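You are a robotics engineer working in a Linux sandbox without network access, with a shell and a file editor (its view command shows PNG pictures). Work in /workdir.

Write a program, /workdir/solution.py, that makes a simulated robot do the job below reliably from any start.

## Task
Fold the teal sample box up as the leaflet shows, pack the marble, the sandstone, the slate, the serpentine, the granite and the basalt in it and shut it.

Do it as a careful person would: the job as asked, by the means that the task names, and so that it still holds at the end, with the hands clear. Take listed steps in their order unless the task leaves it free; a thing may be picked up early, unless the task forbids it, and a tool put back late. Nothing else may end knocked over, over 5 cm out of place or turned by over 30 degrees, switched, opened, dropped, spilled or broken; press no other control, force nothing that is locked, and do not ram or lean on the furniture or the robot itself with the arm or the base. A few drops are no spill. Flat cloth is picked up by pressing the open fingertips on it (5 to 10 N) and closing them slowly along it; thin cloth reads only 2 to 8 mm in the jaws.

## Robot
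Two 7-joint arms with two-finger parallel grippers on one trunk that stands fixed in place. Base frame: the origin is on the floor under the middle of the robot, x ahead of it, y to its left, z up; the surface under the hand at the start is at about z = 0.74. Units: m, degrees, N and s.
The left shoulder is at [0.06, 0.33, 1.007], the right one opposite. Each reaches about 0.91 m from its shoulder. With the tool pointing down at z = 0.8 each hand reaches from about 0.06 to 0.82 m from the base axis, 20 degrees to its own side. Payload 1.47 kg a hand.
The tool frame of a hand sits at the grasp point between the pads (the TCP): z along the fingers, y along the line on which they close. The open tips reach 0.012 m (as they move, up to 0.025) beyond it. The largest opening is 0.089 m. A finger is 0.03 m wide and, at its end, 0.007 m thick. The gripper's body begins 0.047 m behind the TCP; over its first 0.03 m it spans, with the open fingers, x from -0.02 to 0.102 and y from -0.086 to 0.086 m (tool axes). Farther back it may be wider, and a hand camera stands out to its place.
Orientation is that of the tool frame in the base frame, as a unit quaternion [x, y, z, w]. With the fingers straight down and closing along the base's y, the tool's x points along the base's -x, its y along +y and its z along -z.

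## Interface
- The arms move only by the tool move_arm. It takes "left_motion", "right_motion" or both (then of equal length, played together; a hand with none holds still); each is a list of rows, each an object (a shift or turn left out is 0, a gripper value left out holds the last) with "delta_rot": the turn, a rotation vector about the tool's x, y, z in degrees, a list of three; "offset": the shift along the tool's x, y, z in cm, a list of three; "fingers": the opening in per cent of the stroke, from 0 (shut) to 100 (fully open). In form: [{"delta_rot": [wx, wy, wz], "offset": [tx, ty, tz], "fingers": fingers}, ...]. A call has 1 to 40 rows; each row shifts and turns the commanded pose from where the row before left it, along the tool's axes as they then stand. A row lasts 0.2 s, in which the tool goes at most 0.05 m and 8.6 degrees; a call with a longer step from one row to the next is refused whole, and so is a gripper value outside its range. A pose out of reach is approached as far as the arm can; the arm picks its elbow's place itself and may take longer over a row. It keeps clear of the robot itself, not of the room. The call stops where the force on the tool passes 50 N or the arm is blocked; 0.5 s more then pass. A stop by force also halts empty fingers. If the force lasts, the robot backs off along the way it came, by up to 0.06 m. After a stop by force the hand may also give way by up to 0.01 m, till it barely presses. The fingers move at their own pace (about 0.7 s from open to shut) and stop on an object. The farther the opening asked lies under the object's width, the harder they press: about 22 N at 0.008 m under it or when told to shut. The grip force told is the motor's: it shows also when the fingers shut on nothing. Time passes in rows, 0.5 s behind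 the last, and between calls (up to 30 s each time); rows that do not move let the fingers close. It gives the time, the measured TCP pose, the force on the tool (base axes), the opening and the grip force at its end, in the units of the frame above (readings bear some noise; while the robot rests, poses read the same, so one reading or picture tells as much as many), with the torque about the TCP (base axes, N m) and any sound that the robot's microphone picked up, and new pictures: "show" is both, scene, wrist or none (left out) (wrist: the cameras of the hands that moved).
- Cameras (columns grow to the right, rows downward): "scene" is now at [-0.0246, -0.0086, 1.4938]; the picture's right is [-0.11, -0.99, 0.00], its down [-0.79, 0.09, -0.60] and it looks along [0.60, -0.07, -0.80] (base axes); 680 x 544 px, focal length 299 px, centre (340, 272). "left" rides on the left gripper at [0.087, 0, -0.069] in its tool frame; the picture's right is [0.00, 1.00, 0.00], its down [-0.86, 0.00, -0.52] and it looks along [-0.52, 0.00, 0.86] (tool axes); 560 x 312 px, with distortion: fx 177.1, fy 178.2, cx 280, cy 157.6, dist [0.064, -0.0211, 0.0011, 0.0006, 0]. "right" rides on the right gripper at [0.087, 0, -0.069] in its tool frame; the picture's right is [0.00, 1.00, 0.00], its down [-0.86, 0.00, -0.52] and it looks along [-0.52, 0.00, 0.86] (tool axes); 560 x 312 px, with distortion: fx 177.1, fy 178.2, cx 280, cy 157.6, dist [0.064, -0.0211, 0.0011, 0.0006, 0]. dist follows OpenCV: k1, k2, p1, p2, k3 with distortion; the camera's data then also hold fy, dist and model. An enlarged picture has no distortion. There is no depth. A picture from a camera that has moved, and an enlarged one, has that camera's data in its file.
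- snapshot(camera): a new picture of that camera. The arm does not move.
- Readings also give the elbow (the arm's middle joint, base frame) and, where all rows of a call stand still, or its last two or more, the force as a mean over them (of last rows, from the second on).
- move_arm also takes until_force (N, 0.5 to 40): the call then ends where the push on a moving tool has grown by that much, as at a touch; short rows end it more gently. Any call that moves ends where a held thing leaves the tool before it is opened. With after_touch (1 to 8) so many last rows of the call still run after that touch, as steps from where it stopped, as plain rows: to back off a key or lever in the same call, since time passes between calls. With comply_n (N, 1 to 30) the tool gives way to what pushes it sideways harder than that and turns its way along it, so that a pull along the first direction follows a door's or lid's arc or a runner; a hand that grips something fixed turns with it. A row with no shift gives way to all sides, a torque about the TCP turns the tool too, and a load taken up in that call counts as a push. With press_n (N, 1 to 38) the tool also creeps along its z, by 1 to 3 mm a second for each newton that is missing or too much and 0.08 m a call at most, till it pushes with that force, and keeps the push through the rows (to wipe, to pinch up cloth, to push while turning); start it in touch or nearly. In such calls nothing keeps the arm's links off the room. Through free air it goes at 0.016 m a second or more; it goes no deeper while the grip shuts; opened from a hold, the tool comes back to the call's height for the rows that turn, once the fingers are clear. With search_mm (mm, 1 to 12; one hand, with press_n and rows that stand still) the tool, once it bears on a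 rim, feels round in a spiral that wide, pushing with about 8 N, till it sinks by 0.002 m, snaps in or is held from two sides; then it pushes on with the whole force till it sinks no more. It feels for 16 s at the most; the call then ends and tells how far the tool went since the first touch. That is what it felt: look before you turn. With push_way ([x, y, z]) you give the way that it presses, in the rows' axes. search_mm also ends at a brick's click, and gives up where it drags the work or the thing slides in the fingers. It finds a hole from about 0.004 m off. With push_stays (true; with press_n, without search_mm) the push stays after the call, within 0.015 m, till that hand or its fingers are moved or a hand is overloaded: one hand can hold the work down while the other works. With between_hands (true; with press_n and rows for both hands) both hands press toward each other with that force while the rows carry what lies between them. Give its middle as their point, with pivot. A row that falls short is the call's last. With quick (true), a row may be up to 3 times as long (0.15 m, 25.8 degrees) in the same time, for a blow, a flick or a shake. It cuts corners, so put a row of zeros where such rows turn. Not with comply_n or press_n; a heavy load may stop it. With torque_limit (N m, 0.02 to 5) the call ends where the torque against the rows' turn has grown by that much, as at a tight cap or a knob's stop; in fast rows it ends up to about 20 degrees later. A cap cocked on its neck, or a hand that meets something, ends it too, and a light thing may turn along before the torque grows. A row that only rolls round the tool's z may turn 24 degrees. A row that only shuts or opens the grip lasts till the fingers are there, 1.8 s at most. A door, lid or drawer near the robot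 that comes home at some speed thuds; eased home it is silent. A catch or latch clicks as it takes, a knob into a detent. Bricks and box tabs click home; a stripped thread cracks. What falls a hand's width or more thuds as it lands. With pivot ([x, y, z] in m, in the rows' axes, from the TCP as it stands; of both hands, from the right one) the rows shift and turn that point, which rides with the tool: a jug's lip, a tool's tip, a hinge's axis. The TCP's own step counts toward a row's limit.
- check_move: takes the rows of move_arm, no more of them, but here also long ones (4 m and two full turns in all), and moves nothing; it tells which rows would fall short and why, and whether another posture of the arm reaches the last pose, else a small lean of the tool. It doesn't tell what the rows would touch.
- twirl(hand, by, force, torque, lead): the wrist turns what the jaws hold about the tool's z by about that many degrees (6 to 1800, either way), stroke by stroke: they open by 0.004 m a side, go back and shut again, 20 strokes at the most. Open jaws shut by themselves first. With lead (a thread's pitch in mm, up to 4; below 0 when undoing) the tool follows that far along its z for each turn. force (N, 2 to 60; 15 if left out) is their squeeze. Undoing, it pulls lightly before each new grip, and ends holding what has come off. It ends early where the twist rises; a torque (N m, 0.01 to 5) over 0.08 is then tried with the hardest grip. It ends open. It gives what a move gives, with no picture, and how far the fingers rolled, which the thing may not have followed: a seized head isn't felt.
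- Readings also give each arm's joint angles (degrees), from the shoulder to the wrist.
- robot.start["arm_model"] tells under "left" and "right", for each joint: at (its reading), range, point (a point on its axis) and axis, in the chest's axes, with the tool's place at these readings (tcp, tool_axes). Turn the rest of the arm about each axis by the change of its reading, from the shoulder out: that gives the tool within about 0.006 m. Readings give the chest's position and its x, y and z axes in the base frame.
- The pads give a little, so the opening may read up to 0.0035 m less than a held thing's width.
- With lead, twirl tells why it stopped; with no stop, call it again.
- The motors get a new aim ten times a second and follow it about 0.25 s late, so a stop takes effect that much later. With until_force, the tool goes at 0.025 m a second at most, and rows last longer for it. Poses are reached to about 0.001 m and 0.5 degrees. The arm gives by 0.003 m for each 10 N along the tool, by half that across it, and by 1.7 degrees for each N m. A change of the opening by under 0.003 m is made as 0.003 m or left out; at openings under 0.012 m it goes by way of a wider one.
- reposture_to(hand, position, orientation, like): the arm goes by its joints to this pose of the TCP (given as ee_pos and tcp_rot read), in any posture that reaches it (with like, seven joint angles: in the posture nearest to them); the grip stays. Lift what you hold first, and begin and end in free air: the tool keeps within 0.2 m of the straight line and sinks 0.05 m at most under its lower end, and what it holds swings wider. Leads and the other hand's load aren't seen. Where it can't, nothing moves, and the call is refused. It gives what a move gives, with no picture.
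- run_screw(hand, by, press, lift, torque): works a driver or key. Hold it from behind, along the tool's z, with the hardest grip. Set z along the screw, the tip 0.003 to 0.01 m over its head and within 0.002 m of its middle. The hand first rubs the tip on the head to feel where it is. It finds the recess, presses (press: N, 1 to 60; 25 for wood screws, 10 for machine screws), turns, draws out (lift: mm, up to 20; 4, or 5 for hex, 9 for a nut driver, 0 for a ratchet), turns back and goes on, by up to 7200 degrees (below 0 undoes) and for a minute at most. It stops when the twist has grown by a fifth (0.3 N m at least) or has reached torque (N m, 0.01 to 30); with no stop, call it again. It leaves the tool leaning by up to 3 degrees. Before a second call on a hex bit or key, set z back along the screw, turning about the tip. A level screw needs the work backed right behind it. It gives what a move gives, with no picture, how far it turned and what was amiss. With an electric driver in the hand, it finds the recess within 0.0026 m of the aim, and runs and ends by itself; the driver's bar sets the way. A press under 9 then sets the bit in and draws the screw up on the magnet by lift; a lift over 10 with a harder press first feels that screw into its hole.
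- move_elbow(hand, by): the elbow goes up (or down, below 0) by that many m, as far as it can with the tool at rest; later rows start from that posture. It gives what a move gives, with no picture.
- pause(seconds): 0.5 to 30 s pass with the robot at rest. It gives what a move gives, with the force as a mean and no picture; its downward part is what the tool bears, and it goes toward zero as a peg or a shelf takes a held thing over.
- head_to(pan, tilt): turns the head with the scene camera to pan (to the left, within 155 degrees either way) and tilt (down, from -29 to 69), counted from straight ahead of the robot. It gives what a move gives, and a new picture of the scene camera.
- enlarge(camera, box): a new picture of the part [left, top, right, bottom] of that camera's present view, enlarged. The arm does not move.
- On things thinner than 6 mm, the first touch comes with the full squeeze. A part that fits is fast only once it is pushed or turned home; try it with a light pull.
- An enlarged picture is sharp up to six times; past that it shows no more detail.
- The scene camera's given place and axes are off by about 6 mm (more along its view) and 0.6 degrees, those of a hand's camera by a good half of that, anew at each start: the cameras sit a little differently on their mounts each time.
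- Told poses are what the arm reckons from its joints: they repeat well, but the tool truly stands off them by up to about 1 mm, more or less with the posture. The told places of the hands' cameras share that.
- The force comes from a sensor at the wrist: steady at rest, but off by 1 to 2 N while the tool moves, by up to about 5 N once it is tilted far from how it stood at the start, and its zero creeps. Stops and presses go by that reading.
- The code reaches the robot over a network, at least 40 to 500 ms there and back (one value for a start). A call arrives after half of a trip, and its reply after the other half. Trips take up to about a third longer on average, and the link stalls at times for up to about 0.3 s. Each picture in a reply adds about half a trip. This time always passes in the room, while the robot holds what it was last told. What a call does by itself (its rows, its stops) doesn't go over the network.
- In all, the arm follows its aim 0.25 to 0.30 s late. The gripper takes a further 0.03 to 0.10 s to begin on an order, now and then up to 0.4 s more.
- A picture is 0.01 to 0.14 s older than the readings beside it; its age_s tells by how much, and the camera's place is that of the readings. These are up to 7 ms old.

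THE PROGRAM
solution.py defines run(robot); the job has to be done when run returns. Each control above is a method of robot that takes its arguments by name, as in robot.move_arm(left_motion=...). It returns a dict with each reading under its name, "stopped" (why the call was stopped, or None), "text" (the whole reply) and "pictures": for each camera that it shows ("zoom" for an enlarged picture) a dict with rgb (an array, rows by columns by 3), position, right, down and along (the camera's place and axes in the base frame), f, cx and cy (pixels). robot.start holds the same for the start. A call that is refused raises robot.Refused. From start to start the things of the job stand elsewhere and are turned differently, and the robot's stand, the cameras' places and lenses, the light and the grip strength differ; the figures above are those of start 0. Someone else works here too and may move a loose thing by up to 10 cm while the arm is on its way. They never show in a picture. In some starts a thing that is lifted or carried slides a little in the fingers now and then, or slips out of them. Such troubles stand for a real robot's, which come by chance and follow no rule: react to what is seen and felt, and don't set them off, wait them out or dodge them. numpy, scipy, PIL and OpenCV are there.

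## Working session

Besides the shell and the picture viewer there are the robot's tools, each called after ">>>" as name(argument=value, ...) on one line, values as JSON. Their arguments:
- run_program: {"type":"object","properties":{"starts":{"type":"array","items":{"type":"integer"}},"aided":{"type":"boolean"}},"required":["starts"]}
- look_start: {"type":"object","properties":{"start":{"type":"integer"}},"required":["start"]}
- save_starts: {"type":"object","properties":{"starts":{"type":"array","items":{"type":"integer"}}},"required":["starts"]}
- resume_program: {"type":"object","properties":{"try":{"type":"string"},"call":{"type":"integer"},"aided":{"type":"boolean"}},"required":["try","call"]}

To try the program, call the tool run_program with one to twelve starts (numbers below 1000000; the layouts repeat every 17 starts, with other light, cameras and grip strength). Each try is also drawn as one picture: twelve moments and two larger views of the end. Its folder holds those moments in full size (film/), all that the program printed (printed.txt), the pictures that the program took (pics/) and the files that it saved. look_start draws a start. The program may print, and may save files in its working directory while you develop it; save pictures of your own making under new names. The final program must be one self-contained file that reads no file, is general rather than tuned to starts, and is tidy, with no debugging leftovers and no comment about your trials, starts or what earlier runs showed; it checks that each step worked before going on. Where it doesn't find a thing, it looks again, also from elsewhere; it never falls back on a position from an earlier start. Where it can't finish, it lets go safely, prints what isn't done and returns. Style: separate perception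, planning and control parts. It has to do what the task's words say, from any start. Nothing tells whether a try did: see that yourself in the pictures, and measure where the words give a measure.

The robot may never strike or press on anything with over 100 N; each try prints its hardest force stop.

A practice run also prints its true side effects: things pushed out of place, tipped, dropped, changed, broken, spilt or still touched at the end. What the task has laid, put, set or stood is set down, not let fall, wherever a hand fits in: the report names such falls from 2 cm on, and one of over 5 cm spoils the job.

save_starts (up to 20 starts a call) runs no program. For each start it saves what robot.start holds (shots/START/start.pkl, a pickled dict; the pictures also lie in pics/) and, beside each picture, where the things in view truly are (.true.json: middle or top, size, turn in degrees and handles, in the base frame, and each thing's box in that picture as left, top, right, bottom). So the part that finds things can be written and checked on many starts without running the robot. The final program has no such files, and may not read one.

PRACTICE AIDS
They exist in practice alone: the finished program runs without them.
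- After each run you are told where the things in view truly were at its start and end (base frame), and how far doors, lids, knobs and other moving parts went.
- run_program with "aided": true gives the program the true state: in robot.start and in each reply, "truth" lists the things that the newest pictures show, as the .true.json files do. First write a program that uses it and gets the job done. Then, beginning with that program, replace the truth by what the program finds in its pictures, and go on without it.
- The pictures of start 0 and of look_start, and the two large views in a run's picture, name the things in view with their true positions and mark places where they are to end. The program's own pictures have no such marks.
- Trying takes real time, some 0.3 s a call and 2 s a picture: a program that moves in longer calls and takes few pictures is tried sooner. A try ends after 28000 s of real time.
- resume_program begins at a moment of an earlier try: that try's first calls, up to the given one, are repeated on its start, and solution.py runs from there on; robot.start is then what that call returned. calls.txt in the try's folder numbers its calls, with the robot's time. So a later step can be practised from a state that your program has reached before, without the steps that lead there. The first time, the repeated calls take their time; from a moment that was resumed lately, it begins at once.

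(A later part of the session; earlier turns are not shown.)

```bash
cd /workdir && cat src/c_see2.py
```

```text
def hanging_on(name):
    """The panel and all that hang on it."""
    family = [name]
    for other, panel in PANELS.items():
        if panel.parent in family:
            family.append(other)
    return family


def search_fold(box, view, name, low, high):
    """The fold of one panel, within the range, that explains the view best."""
    family = hanging_on(name)
    radius = max(np.max((PANELS[other].outline - PANELS[name].hinge) @ PANELS[name].outward) for other in family)
    trials = [box.but(folds={name: fold}) for fold in np.arange(low, high + 1, min(3, np.degrees(4 / radius)))]
    hull = view.project(np.vstack([trial.corners(family) for trial in trials]))
    first, last = np.maximum(hull.min(0), 0), np.minimum(hull.max(0), view.size - 1)
    pitch = max(4, np.sqrt(abs(np.prod(last - first)) / 1500))
    pixels = np.mgrid[first[0]:last[0]:pitch, first[1]:last[1]:pitch].reshape(2, -1).T
    rays, teal = view.rays(pixels), sample(view.teal, pixels) - 0.5

    def score(trial):
        covered = MODEL.cast(trial.placements(), view.place, rays)[0] >= 0
        surprise = abs(trial.folds[name] - box.folds[name]) / 8
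        return teal[covered].sum() * pitch ** 2 / 40 + np.sum(support(trial, view) - 0.3) - surprise

    return max(trials, key=score)


def fit_box(box, view, moved):
    """The box as the view shows it, given how it last stood and the ranges of the folds that may have changed."""
    fits = []
    for shift, twist, step in ((0, 0, 1), (30, 10, 5), (160, 48, 10)):
        found = search_box(box, view, np.arange(-shift, shift + 1, step), np.arange(-twist, twist + 0.1, 0.4 * step))
        found = refine_box(found, [view], [], (10, 6, 3))
        for name in PANELS:
            if name in moved:
                found = search_fold(found, view, name, *moved[name])
        fits.append(refine_box(found, [view], list(PANELS)[1:], (8, 5, 3, 2)))
        if np.mean(support(fits[-1], view)) > 0.7:
            break
    return max(fits, key=lambda fit: evidence(fit, view))


def evidence(box, view):
    """By how many points of its outline the view speaks more for the box than against it."""
    return np.sum(support(box, view) - 0.5)


def refine_box(box, views, names, reaches, doubt=2):
    """Fits the box's place and these folds to the views."""
    def make(values):
        return box.but([*values[:2], box.origin[2]], values[2], dict(zip(names, values[3:])))

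    start = [*box.origin[:2], box.yaw, *(box.folds[name] for name in names)]
    return adjust(make, start, [10, 10, 3] + [doubt] * len(names), views, reaches)[0]


def silhouette(box, view):
    """The mask of the view's pixels that the box covers."""
    mask = np.zeros(view.teal.shape, np.uint8)
    for name in PANELS:
        cv2.fillConvexPoly(mask, cv2.convexHull(view.project(box.corners([name])).astype(np.int32)), 1)
    return mask


def stray_teal(box, before, now):
    """The area in mm² of teal that a view shows where neither the box nor the earlier, like view had any."""
    known = silhouette(box, now) | (before.teal > 0.3)
    stray = (now.teal > 0.7) & (cv2.dilate(known, np.ones((9, 9), np.uint8)) == 0)
    stray = cv2.erode(stray.astype(np.uint8), np.ones((2, 2), np.uint8))
    return stray.sum() * (np.linalg.norm(box.origin - now.place) / now.focal[0]) ** 2


class TableMap:
    """A map of the table's top and of the leaflet on it, from a whole scene view of the flat blank."""

    CELL, CORNER, SHAPE = 4.0, np.array([100.0, -700.0]), (240, 350)

    def __init__(self, view, box):
        self.height = box.origin[2]
        self.cells = np.indices(self.SHAPE).transpose(1, 2, 0) * self.CELL + self.CORNER
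        pixels = view.project(self.at_height(self.height))
        _, green, blue = cv2.split(sample(view.rgb, pixels))
        blank = self.hull(self.index(box.corners())[:, ::-1])
        around = cv2.dilate(blank, self.disc(100)) > blank
        yellow = (green - blue) / (green + 10)
        wood = (yellow > 0.65 * np.percentile(yellow[around], 70)) & (green > 0.7 * np.median(green[around]))
        wood = cv2.morphologyEx((wood & view.shows(pixels)).astype(np.uint8), cv2.MORPH_OPEN, self.disc(16))
        parts = cv2.connectedComponents(wood)[1]
        top = self.hull(np.argwhere(np.isin(parts, parts[around & (wood > 0)]))[:, ::-1])
        near = (cv2.dilate(blank, self.disc(16)) == 0) & (cv2.dilate(top, self.disc(100)) > 0)
        teal = (sample(view.teal, pixels) > 0.2) & near
        drawings = cv2.morphologyEx(teal.astype(np.uint8), cv2.MORPH_OPEN, self.disc(12))
        self.leaflet = cv2.dilate(self.hull(np.argwhere(drawings)[:, ::-1]), np.ones((23, 23), np.uint8))
        self.room = cv2.distanceTransform(top & ~self.leaflet, cv2.DIST_L2, 5) * self.CELL

    def disc(self, radius):
        return cv2.getStructuringElement(cv2.MORPH_ELLIPSE, (2 * int(radius / self.CELL) + 1,) * 2)

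    def hull(self, cells):
        mask = np.zeros(self.SHAPE, np.uint8)
        return cv2.fillConvexPoly(mask, cv2.convexHull(cells.astype(np.int32)), 1) if len(cells) else mask

    def at_height(self, height):
        return np.dstack([self.cells, np.full(self.SHAPE, height)])

    def index(self, points):
        return np.clip(np.round((points[..., :2] - self.CORNER) / self.CELL), 0, np.array(self.SHAPE) - 1).astype(int)

    def margin(self, points):
        """How far each point lies from the table's edges and from the leaflet."""
        index = self.index(np.asarray(points))
        return self.room[index[..., 0], index[..., 1]]

    def leaflet_points(self):
        """Points round the leaflet, whose stand leans back."""
        rim = self.cells[self.leaflet > cv2.erode(self.leaflet, self.disc(4))][::4]
        return np.array([(x + 0.4 * w, y, self.height + w) for x, y in rim for w in range(0, 281, 20)]).reshape(-1, 3)


def stone_probes(size, step):
    """For each edge of a block's top, foot and label, pairs of points a step inside and outside it."""
    length, width, height = size
    rectangles = [(length, width, 0, height), (length, width, 0, 0), (*LABEL_SIZE, LABEL_OFFSET, height)]
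    probes = []
    for long, short, offset, level in rectangles:
        for normal in np.array([(1, 0), (0, 1), (-1, 0), (0, -1)]):
            run = np.linspace(-0.42, 0.42, 7)[:, None] * normal[::-1]
            line = (normal / 2 + run) * (long, short) + (0, offset)
            probes.append([np.column_stack([line + side * step * normal, np.full(7, level)]) for side in (-1, 1)])
    return np.array(probes)


def search_stone(view, stone, shift, twist, step, labelled):
    """The place and turn, within a shift and a twist, at which a block's edges show best, with how well (0 to 1)."""
    scale = view.focal[0] / np.linalg.norm(stone.origin - view.place)
    probe, pitch, yaw_pitch = step
    image = cv2.GaussianBlur(np.log(view.rgb + 25), (0, 0), max(0.5, 0.5 * probe * scale))
    probes, shifts = stone_probes(stone.size, probe), np.arange(-shift, shift + 0.1, pitch)
    origins = stone.origin + np.array([(x, y, 0) for x in shifts for y in shifts])
    best = (stone, -1)
    for yaw in stone.yaw + np.arange(-twist, twist + 0.1, yaw_pitch):
        trial = stone.but(stone.origin, yaw)
        eye = trial.local(view.place)
        facing = np.array([eye[0], eye[1], -eye[0], -eye[1]]) - np.tile(stone.size[:2] / 2, 2) > 0.12 * eye[2]
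        colours = sample(image, view.project(origins[:, None, None, None] + probes @ trial.axes.T)).mean(3)
        steps = colours[:, :, 0] - colours[:, :, 1]
        contrast = np.where(np.arange(12) < 8, np.linalg.norm(steps, axis=-1), np.maximum(steps[..., 2] * 1.5, 0))
        weights = np.r_[np.ones(4), facing, np.array([0.3, 0.5, 0.3, 0.8]) * labelled]
        scores = contrast / (contrast + (0.25 if labelled else 0.1)) @ weights / weights.sum()
        if scores.max() > best[1]:
            best = (trial.but(origins[scores.argmax()], yaw), scores.max())
    return best


def fit_edges(view, guess, shift, twist, labelled):
    """The block within a shift and a twist of the guess, by its edges from coarse to fine, and how well it shows."""
    stone = guess
    if shift:
        stone, _ = search_stone(view, stone, shift, twist, (2.5, 3, 8), labelled)
        stone, _ = search_stone(view, stone, 3, 6, (1.6, 1, 2), labelled)
    return search_stone(view, stone, 1.32, 2.8, (1.3, 0.33, 0.7), labelled)


def lettering(name):
    """A likeness of the name as it is printed on a label, a cell for each mm."""
    sheet = cv2.putText(np.zeros((120, 900), np.uint8), name.upper(), (10, 100), cv2.FONT_HERSHEY_SIMPLEX, 3, 255, 10)
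    left, top, width, height = cv2.boundingRect(sheet)
    ink = cv2.resize(sheet[top:top + height, left:left + width], (min(440, 74 * len(name)), min(83, 550 // len(name))))
    rim = (np.array([120, 490]) - ink.shape) // 2
    label = cv2.GaussianBlur(np.pad(ink.astype(np.float32), np.column_stack([rim, rim])), (0, 0), 7)
    return -cv2.resize(label, (49, 12), interpolation=cv2.INTER_AREA)


LETTERINGS = [lettering(name) for name in STONES]


def search_label(view, stone, shift, twist):
    """The place and turn, within a shift and a twist, at which a stone's name shows best, with how well (up to 1)."""
    grey = cv2.GaussianBlur(view.rgb[..., 1], (0, 0), 0.6 * view.focal[0] / np.linalg.norm(stone.origin - view.place))
    rows, columns = np.mgrid[-5.5 - shift:6 + shift, -24 - shift:24.5 + shift]
    top = np.dstack([-columns, rows + LABEL_OFFSET, np.full(rows.shape, stone.size[2])])
    best = (-1, stone)
    for yaw in stone.yaw + np.arange(-twist, twist + 1, 4):
        trial = stone.but(stone.origin, yaw)
        patch = sample(grey, view.project(trial.origin + top @ trial.axes.T))
        for letters in LETTERINGS:
            _, score, _, (column, row) = cv2.minMaxLoc(cv2.matchTemplate(patch, letters, cv2.TM_CCOEFF_NORMED))
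            if score > best[0]:
                best = (score, trial.but(trial.point(shift - column, row - shift, 0), yaw))
    return best


def fit_stone(view, guess, shift, twist):
    """The stone, label up, within a shift and a twist of the guess, and how well it shows."""
    legible, stone = search_label(view, guess, shift, twist)
    if legible < 0.68:
        legible, stone = search_label(view, guess, 2 * shift, twist)
    stone, score = fit_edges(view, guess, shift, twist, True) if legible < 0.66 else fit_edges(view, stone, 0, 0, True)
    return stone, score + max(0, legible - 0.6)


def top_pixels(view, stone, middle, half):
    """The pixels of a grid over a strip of the stone's top, given by its middle along y and its half size."""
    grid = np.mgrid[-1:1:15j, -1:1:7j].reshape(2, -1).T * half + (0, middle)
    return view.project(stone.origin + np.column_stack([grid, np.full(len(grid), stone.size[2])]) @ stone.axes.T)


def stone_colours(view, stone):
    """The logarithms of the colours of the stone's top and of its label's paper."""
    top = sample(view.rgb, top_pixels(view, stone, -9, (22, 7))).mean(0)
    paper = np.percentile(sample(view.rgb, top_pixels(view, stone, LABEL_OFFSET, (21, 5))), 80, axis=0)
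    return np.log(top + 5), np.log(paper + 5)


def fit_bare(view, guess, shift, twist):
    """The stone within a shift and a twist of the guess, whichever face is up, and how well it shows."""
    stone, score = fit_edges(view, guess, shift, twist, False)
    card = np.mean(sample(view.teal, top_pixels(view, stone, 0, stone.size[:2] / 2 - 2)) > 0.7)
    return stone, score - max(0, card - 0.15)


def spot_stones(view, table, box):
    """The sightings of stones that lie label up on the table around the box."""
    top = table.at_height(table.height + STONE_SIZE[2])
    pixels = view.project(top)
    grey = np.log(view.rgb[..., 1] + 25)
    busy = np.hypot(cv2.Sobel(grey, -1, 1, 0), cv2.Sobel(grey, -1, 0, 1))
    busy = np.clip(busy - 0.3, 0, 1) * (cv2.dilate(silhouette(box, view), np.ones((11, 11), np.uint8)) == 0)
    busy = sample(cv2.GaussianBlur(busy, (0, 0), 2), pixels) * (table.room > 0) * view.shows(pixels)
    busy = cv2.GaussianBlur(busy, (0, 0), 11 / table.CELL)
    peaks = (busy == cv2.dilate(busy, table.disc(28))) & (busy > 0.04) & view.shows(pixels, 25) & (table.room > 10)
    places = top[peaks][np.argsort(-busy[peaks])] - STONE_SIZE[2] * UP
    fits = [fit_stone(view, Stone(place, 0), 20, 180) for place in places[:9]]
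    return [Sighting(stone, score, *stone_colours(view, stone)) for stone, score in fits if score > 0.45]


def changed_places(before, now, table):
    """The places on the table where something of a stone's size has come or gone, the largest first."""
    pixels = now.project(table.at_height(table.height + 14))
    change = np.log(sample(now.rgb, pixels) + 25) - np.log(sample(before.rgb, pixels) + 25)
    change = np.linalg.norm(cv2.GaussianBlur(change - np.median(change, axis=(0, 1)), (0, 0), 0.8), axis=2)
    changed = ((change > 0.07) & (table.room > 0) & now.shows(pixels)).astype(np.uint8)
    changed = cv2.morphologyEx(cv2.morphologyEx(changed, cv2.MORPH_CLOSE, table.disc(4)), cv2.MORPH_OPEN, table.disc(8))
    count, parts = cv2.connectedComponents(changed)
    blobs = sorted((table.at_height(table.height)[parts == part] for part in range(1, count)), key=len, reverse=True)
    return [blob.mean(0) for blob in blobs[:12]]


def spot_stray(view, place, table, box, known):
    """A stone other than the known ones: at the place, however it lies, or label up anywhere in view; else None."""
    ground = place + CARD * UP * np.all(np.abs(box.local(place)[:2]) < (WALL_HINGE, SIDE_HINGE))
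    fits = []
    for level, size in ((0, STONE_SIZE), (0, ON_SIDE), (10, STONE_SIZE), (20, STONE_SIZE)):
        stone, score = fit_bare(view, Stone(ground + level * UP, 0, size), 21, 90)
        fits.append((stone, score - 0.03 * (level > 0)))
    fits += [sighting[:2] for sighting in spot_stones(view, table, box) if sighting.score > 0.7]
    fits = [fit for fit in fits if all(np.linalg.norm(fit[0].origin - stone.origin) > 18 for stone in known)]
    stone, score = max(fits, key=lambda fit: fit[1], default=(None, 0))
    return stone if score > 0.52 else None


def name_stones(sightings, white, names):
    """Tells by their colours which of the sightings are these stones."""
    distinct = []
    for sighting in sorted(sightings, key=lambda one: -one.score):
        if all(np.linalg.norm(sighting.stone.origin - other.stone.origin) > 30 for other in distinct):
            distinct.append(sighting)
    costs = np.array([[np.linalg.norm(one.colour - white - STONE_COLOURS[name]) + 2 * max(0, 0.55 - one.score)
                       for one in distinct] for name in names]).reshape(len(names), -1)
    return {names[row]: distinct[column].stone for row, column in zip(*linear_sum_assignment(np.minimum(costs, 0.5)))
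            if costs[row, column] < 0.35}


class Eyes:
    """Takes pictures and keeps what has been learnt about the cameras."""

    def __init__(self, robot):
        self.robot = robot
        self.mounts = {name: np.zeros(6) for name in ("scene", *HAND.values())}
        self.scene = self.window = self.last_look = self.white = None

    def snapshot(self, camera):
        view = View(self.robot.snapshot(camera=camera)["pictures"][camera], camera, self.mounts[camera])
        if camera == "scene":
            self.scene = view
        return view

    def enlarge(self, window):
        return View(self.robot.enlarge(camera="scene", box=window)["pictures"]["zoom"], "scene", self.mounts["scene"])

    def window_on(self, points, least=0.25):
        """A part of the scene picture that holds these points and has at least that share of its width."""
        pixels, size = self.scene.project(np.atleast_2d(points)), self.scene.size
        span = size * np.clip(np.max((np.ptp(pixels, axis=0) + 16) / size), least, 1)
        corner = np.clip((pixels.min(0) + pixels.max(0) - span) / 2, 0, size - span)
        return [int(value) for value in (*corner, *(corner + span))]

    def look_at(self, guesses, moved):
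        """The box after a step that may have changed these folds. The likelier guess comes first."""
        for least in (0.25, 0.4, 0.6):
            if least > 0.5:
                self.face(guesses[0].origin)
            self.window = self.window_on(np.vstack([guess.corners() for guess in guesses]), least)
            view = self.last_look = self.enlarge(self.window)
            fits = [fit_box(guess, view, moved) for guess in guesses]
            found = fits[np.argmax([evidence(fit, view) - 5 * rank for rank, fit in enumerate(fits)])]
            if np.mean(support(found, view)) > 0.55:
                return found
        raise Trouble("the box does not look as it should")

    def look_at_lid(self, s, box):
        """The box with its lid as a hand's camera sees it from the side, where a gap shows best."""
        view = self.snapshot(HAND[s])
        trials = [box.but(folds={"back wall": wall, "lid": lid}) for wall in (90, 84, 78) for lid in range(90, 20, -2)]
        best = max(trials, key=lambda trial: np.sum((view.teal - 0.5) * silhouette(trial, view)))
        return refine_box(best, [view], ["back wall", "lid"], (4, 3, 2), 3)

    def flaps_are_in(self, box):
        """Whether the last look shows no flap sticking out from under the shut lid."""
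        box = box.but(folds=dict.fromkeys(FLAPS, 88))
        return all(search_fold(box, self.last_look, name, 0, 90).folds[name] > 50 for name in FLAPS)

    def face(self, place):
        x, y, z = place - self.scene.place
        self.robot.head_to(pan=float(np.degrees(np.arctan2(y, x))),
                           tilt=float(min(68, np.degrees(np.arctan2(-z, np.hypot(x, y))))))
        self.snapshot("scene")

    def box_has_moved(self, box):
        return stray_teal(box, self.last_look, self.enlarge(self.window)) > 300

    def find_blank(self):
        """The flat blank, looked for with the head as it stands and then turned."""
        for head in (None, (0, 55), (25, 50), (-25, 50)):
            if head:
                self.robot.head_to(pan=head[0], tilt=head[1])
            guess = search_box(Box((530, 0, TABLE_Z), 0), self.snapshot("scene"), np.arange(-270, 271, 10.0),
                               np.arange(-60, 61, 4.0))
            self.window = self.window_on(guess.corners() + (guess.corners() - guess.origin) * (0.1, 0.1, 0))
            self.last_look = self.enlarge(self.window)
            found, _ = calibrate(guess, [self.last_look], 3)
            if np.mean(support(found, self.last_look)) > 0.7:
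                return found
        raise Trouble("the flat box is not to be seen")

    def find_stones(self, names, table, box):
        """Those of the stones that can be seen on the table."""
        sightings, found = [], {}
        for x, y in ((560, 300), (560, -290), (760, -200), (760, 250), (400, 400), (400, -400), (400, 0), (700, -500),
                     (650, 500)):
            sightings += spot_stones(self.enlarge(self.window_on([x, y, table.height], 0.28)), table, box)
            if sightings:
                best = sorted(sightings, key=lambda one: -one.score)[:3]
                white = np.median([one.paper for one in best], axis=0) if self.white is None else self.white
                found = name_stones(sightings, white, names)
                if len(found) == len(names):
                    self.white = white
                    break
        return found

    def check_stone(self, s, guess):
        """The stone near the guess as a hand's camera sees it, or None."""
        view = self.snapshot(HAND[s])
        fits = [fit_stone(view, guess.but(guess.origin, guess.yaw + half_turn), 6, 8) for half_turn in (0, 180)]
        stone, score = max(fits, key=lambda fit: fit[1])
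        if score < 0.6 or guess.size[2] > STONE_SIZE[2]:
            stone, score = fit_bare(view, guess, 9, 16)
        return guess.but(stone.origin, guess.yaw + wrap(stone.yaw - guess.yaw, 180)) if score > 0.5 else None
```

```bash
cd /workdir && cat src/f_job.py
```

```text
# ======================================================================================================================
# The job
# ======================================================================================================================


class Job:
    """Each step begins and ends with the hands parked and a look at the box, and is repeated till it has worked."""

    def __init__(self, robot):
        self.arms, self.eyes = Arms(robot), Eyes(robot)
        self.box = self.table = self.lid_place = None
        self.loose, self.packed, self.scene_before = {}, {}, {}
        self.goal = "finding the box and the stones"
        self.level = TABLE_Z + 200

    def do(self):
        self.survey()
        for s in (RIGHT, LEFT):
            ears = {f"{HAND[s]} {end} ear": (-13, -35, 5) for end in END.values()}
            self.achieve_fold([HAND[s] + " side"], 84, 80, self.fold_side, s, also=ears)
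        for s in (LEFT, RIGHT):
            self.achieve_fold([HAND[s] + " front ear"], 93, 84, self.fold_ear, s, FRONT)
        self.achieve_fold(["front wall"], 25, 19, self.crease_front_wall)
        self.achieve("locking the front wall", self.front_wall_is_locked, self.roll_front_wall,
                     {"front wall": (89.5, 10, 95), "wall top": (85.5, 0, 95), "inner wall": (93.5, 0, 110)})
        for s in (LEFT, RIGHT):
            self.achieve_fold([HAND[s] + " back ear"], 93, 84, self.fold_ear, s, BACK)
        self.clear_the_lid()
        self.achieve_fold(["back wall"], 38, 27, self.crease_back_wall)
        self.pack_stones()
        self.lid_place = closing_place(self.box, self.table)
        self.achieve_fold(["left wing", "right wing"], 56, 42, self.fold_wings, also={"back wall": (45, 25, 70)})
        self.achieve_fold(["tuck flap"], 65, 50, self.fold_tuck_flap, also={"back wall": (45, 25, 70)})
        self.lower_wings()
        self.achieve("shutting the lid", self.lid_is_shut, self.shut_lid,
                     {"back wall": (89.8, 80, 92), "lid": (89.5, 30, 96), "tuck flap": (90.5, 50, 100),
                      "left wing": (88, 40, 95), "right wing": (88, 40, 95)}, 5)

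    def give_up(self, trouble):
        """Lets go, takes the hands away and tells what is not done."""
        with suppress(Trouble):
            self.arms.back_out()
            self.arms.park(self.level)
        missing = [name for name in STONES if name not in self.packed]
        print(f"Not done: {self.goal} ({trouble}). Not packed: {', '.join(missing) or 'none'}. The box is not shut.")

    # ---- Trying and checking -----------------------------------------------------------------------------------------

    def achieve(self, goal, reached, act, folds, tries=4):
        """Acts till the goal is reached. Folds gives, for the panels that it moves, the fold expected and its range."""
        for attempt in range(tries):
            self.goal = goal
            if reached():
                return
            self.level = self.box.corners()[:, 2].max() + 30
            expected = self.box.but(folds={name: fold[0] for name, fold in folds.items()})
            guesses = [expected, self.box]
            try:
                act(attempt)
            except Trouble as trouble:
                print(f"While {goal}: {trouble}")
                self.arms.back_out()
                guesses.reverse()
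            self.goal = goal
            self.level = max(self.level, expected.corners()[:, 2].max() + 30, self.box.origin[2] + 100)
            self.arms.park(self.level)
            self.look([guess.but(self.box.origin, self.box.yaw) for guess in guesses],
                      {name: fold[1:] for name, fold in folds.items()})
            self.look_for_stones()
        if not reached():
            raise Trouble(f"{tries} tries failed")

    def achieve_fold(self, names, expected, least, act, *arguments, also=None):
        def reached():
            return all(self.box.folds[name] > least for name in names)

        self.achieve("folding the " + " and the ".join(names), reached, lambda attempt: act(attempt, *arguments),
                     dict.fromkeys(names, (expected, -30, expected + 25)) | (also or {}))

    def achieve_place(self, goal, place):
        def reached():
            return np.linalg.norm(self.box.origin - place.origin) < 15 and abs(self.box.yaw - place.yaw) < 4

        self.achieve(goal, reached, lambda _: self.slide_box(place), {})

    def look(self, guesses, moved):
        self.box = self.eyes.look_at(guesses, moved)
        if self.box.gape() < HALF_OPEN:
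            self.arms.approach({RIGHT: lid_view_pose(self.box, RIGHT)}, self.level)
            self.box = self.eyes.look_at_lid(RIGHT, self.box)
            self.arms.park(self.level)

    def look_for_stones(self):
        names = [name for name in STONES if name not in self.packed]
        if names:
            self.loose.update(self.eyes.find_stones(names, self.table, self.box))

    def approach(self, poses):
        """Brings the hands to just short of the box and makes sure that it still stands where it did."""
        self.arms.approach(poses, max(self.level, self.box.origin[2] + 100))
        self.check_box()

    def check_box(self):
        if self.eyes.box_has_moved(self.box):
            raise Trouble("the box has moved")

    def known_stones(self, leaving_out=None):
        return ([stone for name, stone in self.loose.items() if name != leaving_out]
                + [stone.put_in(self.box) for stone in self.packed.values()])

    def obstacles(self, leaving_out=None):
        return np.vstack([self.table.leaflet_points(), stone_points(self.known_stones(leaving_out))])

    def survey(self):
        """Finds the blank, learns the cameras' mounts on it, and finds the table and the stones."""
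        for s in HAND:
            self.arms.reposture(s)
        for _ in range(3):
            box = self.eyes.find_blank()
            views = [self.eyes.last_look]
            for s in HAND:
                for pose in calibration_poses(box, s):
                    self.arms.move(s, [pose])
                    views.append(self.eyes.snapshot(HAND[s]))
                if s == RIGHT:
                    height = self.feel_table(box)
                self.arms.park(self.level)
            if not self.eyes.box_has_moved(box):
                break
        else:
            raise Trouble("the box keeps moving")
        self.box, self.eyes.mounts = calibrate(box.but([*box.origin[:2], height]), views, 0.1)
        self.table = TableMap(self.eyes.snapshot("scene"), self.box)
        self.look([self.box], {})
        self.look_for_stones()

    def feel_table(self, box):
        """The table's height, from a light touch on the flat blank's floor."""
        self.arms.move(RIGHT, [tip_pose(box, (0, 0, w), leaning(0)) for w in (120, 25)])
        if not self.arms.move(RIGHT, [tip_pose(box, (0, 0, -15), leaning(0))], 2, until_force=3):
            raise Trouble("the finger did not reach the box")
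        return box.origin[2] + self.arms.tip(RIGHT, box)[2] - CARD + 0.4

    # ---- Holding and moving the box ----------------------------------------------------------------------------------

    def grip_sides(self, hands, u, w, lean, other=None):
        """Grips the side walls of these hands, and tells their poses. The other hand may come along to a pose."""
        grips = {s: side_grip(self.box, s, u, w, lean) for s in hands}
        self.make_room([grip[1] for grip in grips.values()])
        self.approach({s: grip[0] for s, grip in grips.items()} | (other or {}))
        self.arms.descend({s: [grip[1]] for s, grip in grips.items()})
        self.arms.pinch({s: grip[2] for s, grip in grips.items()}, 6)
        return {s: grip[2][-1] for s, grip in grips.items()}

    def let_go(self, hands):
        self.arms.move_together({s: [self.arms.aim[s]._replace(opening=18)] * 3 for s in hands})
        self.arms.trail = []

    def slide_box(self, place):
        box, grips = self.box, self.grip_sides(HAND, 0, 32, 0)
        self.arms.move_together({s: slide_path(box, place, grip) for s, grip in grips.items()}, 12, 3, holding=True)
        self.box = box.but(place.origin, place.yaw)
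        self.let_go(HAND)

    def draw_near(self):
        self.achieve_place("bringing the back of the box within reach", place_within_reach(self.box, self.table))

    def set_straight(self):
        """Brings the box to where its lid can be worked, unless the lid is already over its sides."""
        if self.box.gape() > HALF_OPEN:
            self.achieve_place("setting the box straight", self.lid_place)

    # ---- Folding -----------------------------------------------------------------------------------------------------

    def fold_side(self, attempt, s):
        """One hand holds the floor down; the other lifts the side by its edge and bends it far over."""
        arms, box = self.arms, self.box
        u = side_place(box, s, self.obstacles())
        self.make_room([side_finger(box, s, u, SIDE_EDGE + 5, 0)])
        self.approach({-s: floor_hold(box, -s, u, 60), s: side_finger(box, s, u, SIDE_EDGE + 5, 60)})
        arms.descend({-s: [floor_hold(box, -s, u, 9)], s: [side_finger(box, s, u, SIDE_EDGE + 5, 9)]})
        arms.bear(-s, 22, -UP)
        relieved = arms.aim[-s]._replace(place=arms.aim[-s].place + arms.force(-s) * (0.5, 0.5, 0))
        arms.press(-s, 22, -UP, [between(arms.aim[-s], relieved, min(1, k / 5)) for k in range(1, 8)], push_stays=True)
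        arms.move(s, [side_finger(box, s, u, SIDE_EDGE + 5, 4)], 4)
        if not arms.move(s, [side_finger(box, s, u, SIDE_EDGE + 5, -5)], 2, until_force=3):
            raise Trouble("the finger did not reach the table")
        table = arms.tip(s, box)[2]
        shift = self.lift_edge(s, u, table) if box.folds[HAND[s] + " side"] < 45 else 0
        up, over, back = side_strokes(box, s, u, SIDE_HINGE + shift, table, 155 + 3 * attempt)
        arms.move(s, up, 6)
        arms.move(s, over, 4)
        arms.wait(5 + 2 * attempt)
        arms.move(s, back, 8)
        arms.trail = []
        arms.rise(-s, box.origin[2] + 100)

    def lift_edge(self, s, u, table):
        """Carries the cut edge up by friction, twice, so that the side stays off the table. Tells the blank's shift."""
        arms, box = self.arms, self.box
        inward, edge, lifts = -s * box.axes[:, 1], SIDE_EDGE, 0
        for newtons in (13, 13, 16, 16, 16):
            arms.move(s, [side_finger(box, s, u, SIDE_EDGE + v, table + w) for v, w in ((5, 4), (2, 0))], 3)
            arms.bear(s, newtons, inward, 7)
            felt = s * arms.tip(s, box, -FINGER_HALF)[1]
            standing = felt < edge - 6
            if not standing:
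                edge, arms.aim[s] = felt, side_finger(box, s, u, felt, table)
                arms.press(s, newtons, inward, edge_arc(box, s, u, edge, table))
                lifts += arms.force(s) @ inward < -4
            arms.aim[s] = arms.aim[s]._replace(place=arms.aim[s].place + 4 * inward)
            arms.move(s, [side_finger(box, s, u, SIDE_EDGE + 8, arms.tip(s, box)[2])], 5)
            arms.resync(s)
            if standing or lifts == 2:
                break
        return edge + 1 - SIDE_EDGE

    def fold_ear(self, attempt, s, end):
        if end == BACK:
            self.draw_near()
        down, sweep, squeeze, away = ear_strokes(self.box, s, end, 18 - 2 * attempt)
        self.make_room(down + sweep)
        self.grip_sides([-s], 0, 22, 0, {s: down[0]})
        self.arms.descend({s: down[1:]})
        self.arms.move(s, sweep, 5)
        self.arms.move(s, squeeze, 3)
        self.arms.wait(2.5 + attempt)
        self.arms.move(s, away, 10)
        self.let_go([-s])

    def pitch(self, attempt, end, top, seconds):
        """Creases a wall against the table by tipping the box over it; with both hands once one has not been enough."""
        paths = plan_pitch(self.box, end, top, self.obstacles(), 2 if attempt else 1)
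        self.make_room(sum(paths.values(), []))
        self.grip_sides(paths, *PITCH_GRIP[end])
        self.arms.move_together(paths, 20, 3, holding=True)
        self.arms.wait(seconds)
        self.arms.move_together({s: path[::-1] for s, path in paths.items()}, 20, 6, holding=True)
        self.let_go(paths)

    def crease_front_wall(self, attempt):
        self.pitch(attempt, FRONT, 58 + 4 * attempt, 1 + attempt)

    def crease_back_wall(self, attempt):
        self.draw_near()
        self.pitch(attempt, BACK, 90, 4 + 2 * attempt)

    def roll_front_wall(self, _):
        """One hand rolls the flap over the ears while the other holds the box; that one then seats the tabs."""
        arms, box = self.arms, self.box
        s = min(HAND, key=lambda hand: max(strain(hand, pose) for stroke in roll_strokes(box, hand) for pose in stroke))
        down, up, over, low = roll_strokes(box, s)
        self.make_room(down)
        self.grip_sides([-s], 38, 18, 0, {s: down[0]})
        arms.descend({s: down[1:]})
        arms.move(s, up, 8)
        arms.move(s, over, 4)
        arms.move(s, low, 3)
        arms.bear(s, 22, -UP)
        self.let_go([-s])
        arms.rise(-s, box.origin[2] + 85)
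        for _ in range(3):
            self.seat_tabs(-s)
            if arms.clicks >= TABS:
                break
        arms.rise(s, box.origin[2] + 100)

    def front_wall_is_locked(self):
        return self.arms.clicks > 0 and self.box.folds["front wall"] > 85

    def seat_tabs(self, s):
        """Squeezes the doubled front wall at its foot and presses on its top, so that the tabs click home."""
        arms = self.arms
        down, squeeze, rock, off, onto = pinch_strokes(self.box, s)
        arms.move(s, down[:1])
        arms.descend({s: down[1:]})
        arms.move(s, squeeze, 3)
        arms.move(s, rock, 3, 2)
        if arms.gap(s) > 12.5:
            arms.move(s, rock, 3, 2)
        arms.move(s, off, 3)
        arms.move(s, onto, 20)
        for newtons, rows in ((8, 6), (24, 14)):
            arms.bear(s, newtons, -UP, rows)
        arms.rise(s, self.box.origin[2] + 85)
        arms.trail = []

    # ---- Packing -----------------------------------------------------------------------------------------------------

    def pack_stones(self):
        """Packs the stones in their order. One that cannot be got at waits till the others are out of its way."""
        def achieve_packing(name):
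            self.achieve(f"packing the {name}", lambda: name in self.packed, lambda _: self.pack(name), {}, 5)

        for name in STONES:
            with suppress(Trouble):
                achieve_packing(name)
        for name in STONES:
            achieve_packing(name)

    def clear_the_lid(self):
        """Sets aside the stones that the raised lid would keep the hands from."""
        lid = card_points(self.box.but(folds={"back wall": 40}))
        for name, slot in zip(STONES, itertools.chain(*SLOT_GROUPS)):
            def reachable():
                return name not in self.loose or best_grip(self.loose[name], HAND, [slot.across], [0], lid).effort < 0.9

            self.achieve(f"setting the {name} aside", reachable, lambda _: self.set_aside(name), {})

    def make_room(self, poses):
        """Sets aside the stones that lie where a hand has to go."""
        for name, stone in list(self.loose.items()):
            if min(clearance([pose], pose.opening, stone_points([stone])) for pose in poses) < 2:
                self.set_aside(name)
                self.arms.park(self.level)

    def set_aside(self, name):
        stone, points = self.loose[name], np.vstack([self.obstacles(name), card_points(self.box)])
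        grip = best_grip(stone, HAND, (ENDS, SIDES), (0, 20, 35), points)
        self.transfer(name, grip, free_spot(stone, grip.hand, self.box, self.table, self.known_stones(name)), 0, points)

    def pack(self, name):
        if name not in self.loose:
            self.search_for(name)
        if name in self.packed:
            return
        stone, points = self.loose[name], np.vstack([self.obstacles(name), card_points(self.box)])
        plan = plan_packing(stone, self.box, free_slots(stone.size, list(self.packed.values())), points)
        if plan:
            self.transfer(name, *plan, points)
        else:
            self.set_aside(name)

    def note(self, name, stone):
        """Keeps in mind where a stone lies: packed in the box, or loose."""
        if self.arms.clicks and fits_in(stone.seen_from(self.box)):
            self.packed[name] = stone.seen_from(self.box)
        else:
            self.loose[name] = stone

    def search_for(self, name):
        """Looks with the hands' cameras where the scene has changed, and where the box hides the table."""
        points = np.vstack([self.obstacles(), card_points(self.box)])
        now = self.eyes.snapshot("scene")
        changed = changed_places(self.scene_before.get(name, now), now, self.table)
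        hidden = [self.box.point(u, v, 0) for u, v in ((-25, 0), (190, -170), (190, 170), (330, 0))]
        for place in changed + hidden:
            found = peering_pose(place, points)
            if found:
                s, pose = found
                self.arms.approach({s: pose}, self.level)
                stone = spot_stray(self.eyes.snapshot(HAND[s]), place, self.table, self.box, self.known_stones())
                self.arms.park(self.level)
                if stone:
                    self.note(name, stone)
                    return
        raise Trouble("it is not to be seen")

    def transfer(self, name, grip, goal, slide, points):
        """Picks the stone up, sets it down at the goal, and notes how it lies there."""
        self.scene_before[name] = self.eyes.snapshot("scene")
        self.pick_up(self.loose.pop(name), grip)
        self.set_down(goal, grip, slide, points)
        placed = self.eyes.check_stone(grip.hand, goal)
        if placed is None:
            raise Trouble("it does not lie where it was put")
        self.note(name, placed)

    def pick_up(self, stone, grip):
        arms, s = self.arms, grip.hand
        arms.approach({s: stone_pose(stone, grip, stone.size[2] + 25)}, self.level)
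        stone = self.eyes.check_stone(s, stone)
        if stone is None:
            raise Trouble("it is no longer where it was seen")
        arms.descend({s: [stone_pose(stone, grip, w) for w in (stone.size[2] + 12, 6)]})
        arms.open(s, grip.width - 12)
        self.check_grip(s, grip.width)

    def set_down(self, goal, grip, slide, points):
        """Carries the held stone over the goal, lowers it till it touches, and lets go."""
        arms, s = self.arms, grip.hand

        def over_goal(w, back=0):
            pose = stone_pose(goal, grip, w, grip.width - 12)
            return pose._replace(place=pose.place + back * self.box.axes[:, 0])

        path = carry_path(s, arms.aim[s], over_goal(6, slide), self.box, grip.width, goal.size[1 - grip.across], points)
        arms.move(s, path[:1], 20, holding=True)
        arms.move(s, path[1:], 35, holding=True)
        self.check_box()
        self.check_grip(s, grip.width)
        if arms.move(s, [over_goal(14, slide)], 5, holding=True, until_force=6):
            if arms.pose(s).place[2] > over_goal(20).place[2]:
                raise Trouble("it came down on something")
        else:
            if slide:
                arms.move(s, [over_goal(9, slide), over_goal(9)], 3, holding=True)
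            arms.move(s, [over_goal(2)], 2, holding=True, until_force=4)
        arms.open(s, grip.width + 3.5)
        arms.trail = []
        arms.move(s, [raised(arms.aim[s], 25)], 10)
        arms.move(s, [stone_pose(goal, grip, goal.size[2] + 38)], 20)

    def check_grip(self, s, width):
        if self.arms.gap(s) < width - 5:
            self.arms.open(s, width + 9)
            self.arms.trail = []
        if abs(self.arms.gap(s) - width) > 5:
            raise Trouble("the stone is not in the fingers")

    # ---- Shutting ----------------------------------------------------------------------------------------------------

    def crease_flaps(self, strokes, seconds):
        """Raises the lid by its flaps, grips them and bends them over."""
        down, up, grip, fold, away = by_stroke(strokes)
        self.approach({s: path[0] for s, path in down.items()})
        self.arms.descend(down)
        self.arms.move_together(up, 12)
        self.arms.pinch(grip, 10)
        self.arms.move_together(fold)
        self.arms.wait(seconds)
        self.arms.move_together(away)

    def fold_wings(self, attempt):
        self.set_straight()
        self.crease_flaps({s: wing_strokes(self.box, s, 100) for s in HAND}, 3 + 2 * attempt)

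    def fold_tuck_flap(self, attempt):
        self.set_straight()
        self.crease_flaps({RIGHT: tuck_strokes(self.box, RIGHT, 118)}, 3 + 2 * attempt)

    def lower_wings(self):
        def reached():
            """The wings are in, and the tuck flap is either in or still has room to swing in."""
            return self.box.gape() < FLAP_INSIDE or FLAP_ROOM < self.box.gape() < 35

        self.achieve("lowering the wings into the box", reached, self.guide_wings, {
            "back wall": (90, 30, 92), "lid": (62, 0, 90), "left wing": (87, 40, 95), "right wing": (87, 40, 95)}, 6)

    def guide_wings(self, _):
        """Both hands lower the lid with its wings held in between the side walls, and wait for its crease to set."""
        self.set_straight()
        down, up, forward, away = by_stroke({s: guide_strokes(self.box, s) for s in HAND})
        self.approach({s: path[0] for s, path in down.items()})
        self.arms.descend(down)
        self.arms.move_together(up, 12)
        self.arms.move_together(forward, 8)
        self.arms.wait(20)
        self.arms.move_together(away, 8)

    def shut_lid(self, _):
        """One hand backs the box while the other tucks the flap in and presses the lid down."""
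        self.lower_wings()
        arms, stop = self.arms, backstop(self.box, LEFT)
        down, press = shut_strokes(self.box, RIGHT)
        self.approach({LEFT: stop[0]})
        arms.descend({LEFT: stop[1:2]})
        arms.move(LEFT, stop[2:], 5)
        arms.approach({RIGHT: down[0]}, self.level)
        arms.descend({RIGHT: down[1:]})
        if arms.move(RIGHT, press, 4, 4, until_force=8):
            raise Trouble("the lid has met something")
        arms.wait(2)
        arms.rise(RIGHT, self.level)
        arms.move(LEFT, stop[1::-1], 20)

    def lid_is_shut(self):
        return self.box.gape() < 4 and self.eyes.flaps_are_in(self.box)


def run(robot):
    job = Job(robot)
    try:
        job.do()
    except Trouble as trouble:
        job.give_up(trouble)
```

```bash
cd /workdir && ls runs/081_start1039 | head -30; ls runs/081_start1039/pics | head -30; cat dev/L.py; grep -n "STONE_COLOURS" -A6 src/b_see.py | head -30; cat dev/wrap.py
```

```text
calls.txt
film
film.png
lid542.pkl
lid564.pkl
log.txt
look125.pkl
look151.pkl
look172.pkl
look210.pkl
look232.pkl
look258.pkl
look27.pkl
look284.pkl
look305.pkl
look332.pkl
look370.pkl
look413.pkl
look440.pkl
look467.pkl
look483.pkl
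look496.pkl
look511.pkl
look524.pkl
look545.pkl
look567.pkl
look63.pkl
look99.pkl
pics
printed.txt
000_left.json
000_left.png
000_right.json
000_right.png
000_scene.json
000_scene.png
004_scene.json
004_scene.png
005_zoom.json
005_zoom.png
008_left.json
008_left.png
010_left.json
010_left.png
013_left.json
013_left.png
020_right.json
020_right.png
022_right.json
022_right.png
025_right.json
025_right.png
033_zoom.json
033_zoom.png
034_scene.json
034_scene.png
035_zoom.json
035_zoom.png
036_zoom.json
036_zoom.png
import pickle,time,sys,json,glob,os
for f in ('a_geometry','b_see','c_see2','d_plan'): exec(open(f'/workdir/src/{f}.py').read())
np.set_printoptions(precision=2,suppress=True,linewidth=200)
def loadpic(f,mount=np.zeros(6),cam='scene'):
    P=json.load(open(f.replace('.png','.json'))); P['rgb']=cv2.imread(f)[...,::-1].copy(); return View(P,cam,mount)
def draw(box,view,k=2):
    im=cv2.resize(view.rgb.astype(np.uint8)[...,::-1],None,fx=k,fy=k,interpolation=cv2.INTER_CUBIC).copy()
    _,_,px,n=MODEL.outline(box,view); s=support(box,view)
    for p,q in zip(px,s): cv2.circle(im,tuple(np.round(((p+.5)*k-.5)*16).astype(int)),18,(0,255,255) if q>.4 else (0,0,255),-1,cv2.LINE_AA,4)
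    return im
def picmap(run):
    calls=[l.split() for l in open(f'/workdir/runs/{run}/calls.txt')]
    z=[int(c[0]) for c in calls if len(c)>3 and c[3]=='enlarge']; P=sorted(glob.glob(f'/workdir/runs/{run}/pics/*_zoom.png'),key=lambda f:int(os.path.basename(f).split('_')[0]))
    return dict(zip(z[::-1],P[::-1]))
def short(b,T):
    o=f"({b.origin[0]:.1f},{b.origin[1]:.1f},{b.yaw:.1f})"
    for k,v in b.folds.items():
        tr=T.get(k,{}).get('now')
        if abs(v)>2 or abs(tr or 0)>2: o+=f" {''.join(w[0] for w in k.split()) if ' ' in k else k}={v:.0f}"+(f"/{tr:.0f}" if tr is not None and abs(tr-v)>1.5 else "")
    return o
def getlook(run,n):
    m,G,moved,T=pickle.load(open(f'/workdir/runs/{run}/look{n}.pkl','rb'))
    return loadpic(picmap(run)[int(n)],m['scene']),[Box(*g) for g in G],moved,T

import re
def getstate(run,n=None):
    fs=sorted(glob.glob(f'/workdir/runs/{run}/state*.pkl'),key=lambda f:int(re.search(r'state(\d+)',f).group(1)))
    n,goal,st=pickle.load(open(fs[0] if n is None else f'/workdir/runs/{run}/state{n}.pkl','rb'))
    t=TableMap.__new__(TableMap); t.__dict__.update(st['table']); t.cells=np.indices(TableMap.SHAPE).transpose(1, 2, 0) * TableMap.CELL + TableMap.CORNER
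    return n,st,t
def truth(run):
    L=int(run.split('start')[1])%17
    return {x['name']:x for x in json.load(open(glob.glob(f'/workdir/shots/{L}/pics/*scene.true.json')[0]))['things']}
def stoneviews(run):
    n,st,t=getstate(run); pm=picmap(run)
    return st,t,[loadpic(pm[k],st['mounts']['scene']) for k in sorted(pm) if 25<k<=n+0]
def rect(view,stone,k=3,m=6):
    g=np.mgrid[-20-m:20+m:1/k,-27.5-m:27.5+m:1/k]; P=np.dstack([g[1],-g[0],np.full(g[0].shape,20.)])
    return sample(view.rgb,view.project(stone.origin+P@stone.axes.T))
RUNS=[r for r in sorted(os.path.basename(d) for d in glob.glob('/workdir/runs/05[456]_*')) if glob.glob(f'/workdir/runs/{r}/state*')]
7:STONE_COLOURS = {"marble": (-0.13, -0.16, -0.2), "sandstone": (-0.21, -0.4, -0.78), "slate": (-1.3, -1.33, -1.33),
8-                 "serpentine": (-0.69, -0.51, -0.68), "granite": (-0.32, -0.63, -0.74), "basalt": (-0.76, -0.79, -0.78)}
9-
10-Sighting = namedtuple("Sighting", "stone score colour paper")
11-
12-
13-def sample(image, pixels):


# ---------------------------------------------------------------- dev wrapper
import pickle, base64, zlib, time, traceback
np.set_printoptions(precision=1, suppress=True, linewidth=220)
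RESUME = None
STOP_AFTER = None
LOG = open("log.txt", "w", buffering=1)
def log(*a): print(*a, file=LOG)
class Spy:
    def __init__(s, r): s.r = r; s.n = 0; s.start = r.start; s.Refused = r.Refused; s.truth = {}; s.job = None
    def __getattr__(s, name):
        def f(**kw):
            out = getattr(s.r, name)(**kw); s.n += 1
            if out.get("truth"):
                t = out["truth"]; t = t.get("things", t) if isinstance(t, dict) else t
                s.truth = {x["name"].replace("teal sample box ", "").replace("lid wing", "wing").replace("lid flap", "tuck flap"): x for x in t}
            if "left_ee_pos" in out and s.job.box is not None and name != "reposture_to":
                b = s.job.box; line = f"[{s.n}] {name[:4]} {traceback.extract_stack()[-1].name if 0 else [f.name for f in traceback.extract_stack() if f.name not in ('f','call','move','move_together','play','pinch','descend','press','<lambda>','ach')][-1]}"
                for h in ("left", "right"):
                    if h + "_motion" in kw:
                        R = Rotation.from_quat(out[h + "_tcp_rot"]).as_matrix(); g = out[h + "_finger_gap"] * 1000
                        line += f" | {h[0]}{len(kw[h+'_motion'])} {b.local(np.array(out[h+'_ee_pos'])*1000+R[:,2]*tip_depth(g))} F{np.array(out[h+'_contact_force'])@b.axes} g{g:.1f}"
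                if out["stopped"]: line += " STOP " + out["stopped"][:110]
                for l in out["text"].splitlines():
                    if "out of reach" in l or "heard" in l: line += " ## " + l[:200]
                log(line)
            return out
        return f
def compare(job, spy):
    b, T = job.box, spy.truth; o = f"[{spy.n}] LOOK ({b.origin[0]:.1f},{b.origin[1]:.1f},{b.origin[2]:.1f},{b.yaw:.1f}) sup{np.mean(support(b, job.eyes.last_look)):.2f}"
    t = T.get("teal sample box")
    if t: o += f" err{b.origin[:2]-np.array(t['centre'][:2])*1000} {wrap(b.yaw-t['yaw']-90,180):.1f} tilt{t['tilt']}"
    for k, v in b.folds.items():
        tr = T.get(k, {}).get("now")
        if abs(v) > 2 or abs(tr or 0) > 2:
            o += f" {''.join(w[0] for w in k.split()) if ' ' in k else k}={v:.0f}" + (f"/{tr:.0f}" if tr is not None and abs(tr - v) > 1.5 else "")
    return o
class Stop(Exception): pass
def run(robot):
    spy = Spy(robot); job = spy.job = Job(spy); look, achieve, check, find = job.look, job.achieve, job.eyes.check_stone, job.eyes.find_stones
    skipping = [RESUME is not None]; t0 = time.time()
    def look2(guesses, moved):
        try: look(guesses, moved)
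        finally: pickle.dump((job.eyes.mounts, [(g.origin, g.yaw, g.folds) for g in guesses], moved, spy.truth), open(f"look{spy.n}.pkl", "wb"))
        log(compare(job, spy))
    def err(name, st):
        t = spy.truth.get(name); return f"{name[:4]}" + (f"{st.origin[:2]-np.array(t['centre'][:2])*1000}{wrap(st.yaw-t['yaw'],180):.0f}" if t else f"{st.origin[:2]}")
    def check2(s, guess, *a):
        st = check(s, guess, *a); name = job.goal.split()[2]
        log(f"[{spy.n}] check", st and err(name, st), st and job.box.local(st.origin)); return st
    def find2(*a):
        f = find(*a); log(f"[{spy.n}] STONES", " ".join(err(n, s) for n, s in f.items())); return f
    def ach(goal, *a, **k):
        if skipping[0] and goal != RESUME[0]: return
        skipping[0] = False
        log(f"[{spy.n}] == {goal} ({time.time()-t0:.0f}s)")
        e = job.eyes
        pickle.dump((spy.n, goal, dict(box=(job.box.origin, job.box.yaw, job.box.folds), table=job.table.__dict__ | {"cells": None}, loose={n: (s.origin, s.yaw, s.size) for n, s in job.loose.items()},
                    packed={n: (s.origin, s.yaw, s.size) for n, s in job.packed.items()}, locked=job.arms.clicks, mounts=e.mounts, white=e.white)), open(f"state{spy.n}.pkl", "wb"))
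        achieve(goal, *a, **k)
        if goal == STOP_AFTER: raise Stop
    lid = job.eyes.look_at_lid
    def lid2(s, box):
        pickle.dump((job.eyes.mounts, [(box.origin, box.yaw, box.folds)], {}, spy.truth), open(f"lid{spy.n+1}.pkl", "wb"))
        b = lid(s, box); log(f"[{spy.n}] CHECK lid", *(f"{k}={box.folds[k]:.1f}>{b.folds[k]:.1f}/{spy.truth.get(k, {}).get('now')}" for k in ("back wall", "lid", "tuck flap")), b.origin - box.origin); return b
    job.eyes.look_at_lid = lid2
    note = job.note
    def note2(name, st): note(name, st); log(f"[{spy.n}] CHECK noted", err(name, st), st.size, job.box.local(st.origin), round(wrap(st.yaw - job.box.yaw, 180)), name in job.packed, [spy.truth.get(name, {}).get(k) for k in ("centre", "tilt")])
    job.note = note2
    job.look, job.achieve, job.eyes.check_stone, job.eyes.find_stones = look2, ach, check2, find2
    if RESUME:
        def survey():
            st = pickle.loads(zlib.decompress(base64.b64decode(RESUME[1])))
            job.box = Box(*st["box"]); job.table = TableMap.__new__(TableMap); job.table.__dict__.update(st["table"])
            job.table.cells = np.indices(TableMap.SHAPE).transpose(1, 2, 0) * TableMap.CELL + TableMap.CORNER
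            job.loose = {n: Stone(*s) for n, s in st["loose"].items()}; job.arms.clicks = 2 * bool(st["locked"])
            job.packed = {n: Stone(*s) if len(s) == 3 else Stone((*s, 3), 90) for n, s in st["packed"].items()}
            job.eyes.mounts, job.eyes.white = st["mounts"], st["white"]; job.eyes.snapshot("scene")
            for s in HAND: job.arms.reposture(s)
            job.look([job.box], {})
        job.survey = survey
    try: job.do(); print("DONE", compare(job, spy))
    except Trouble as trouble: job.give_up(trouble)
    except Stop: print("stopped", compare(job, spy))
```

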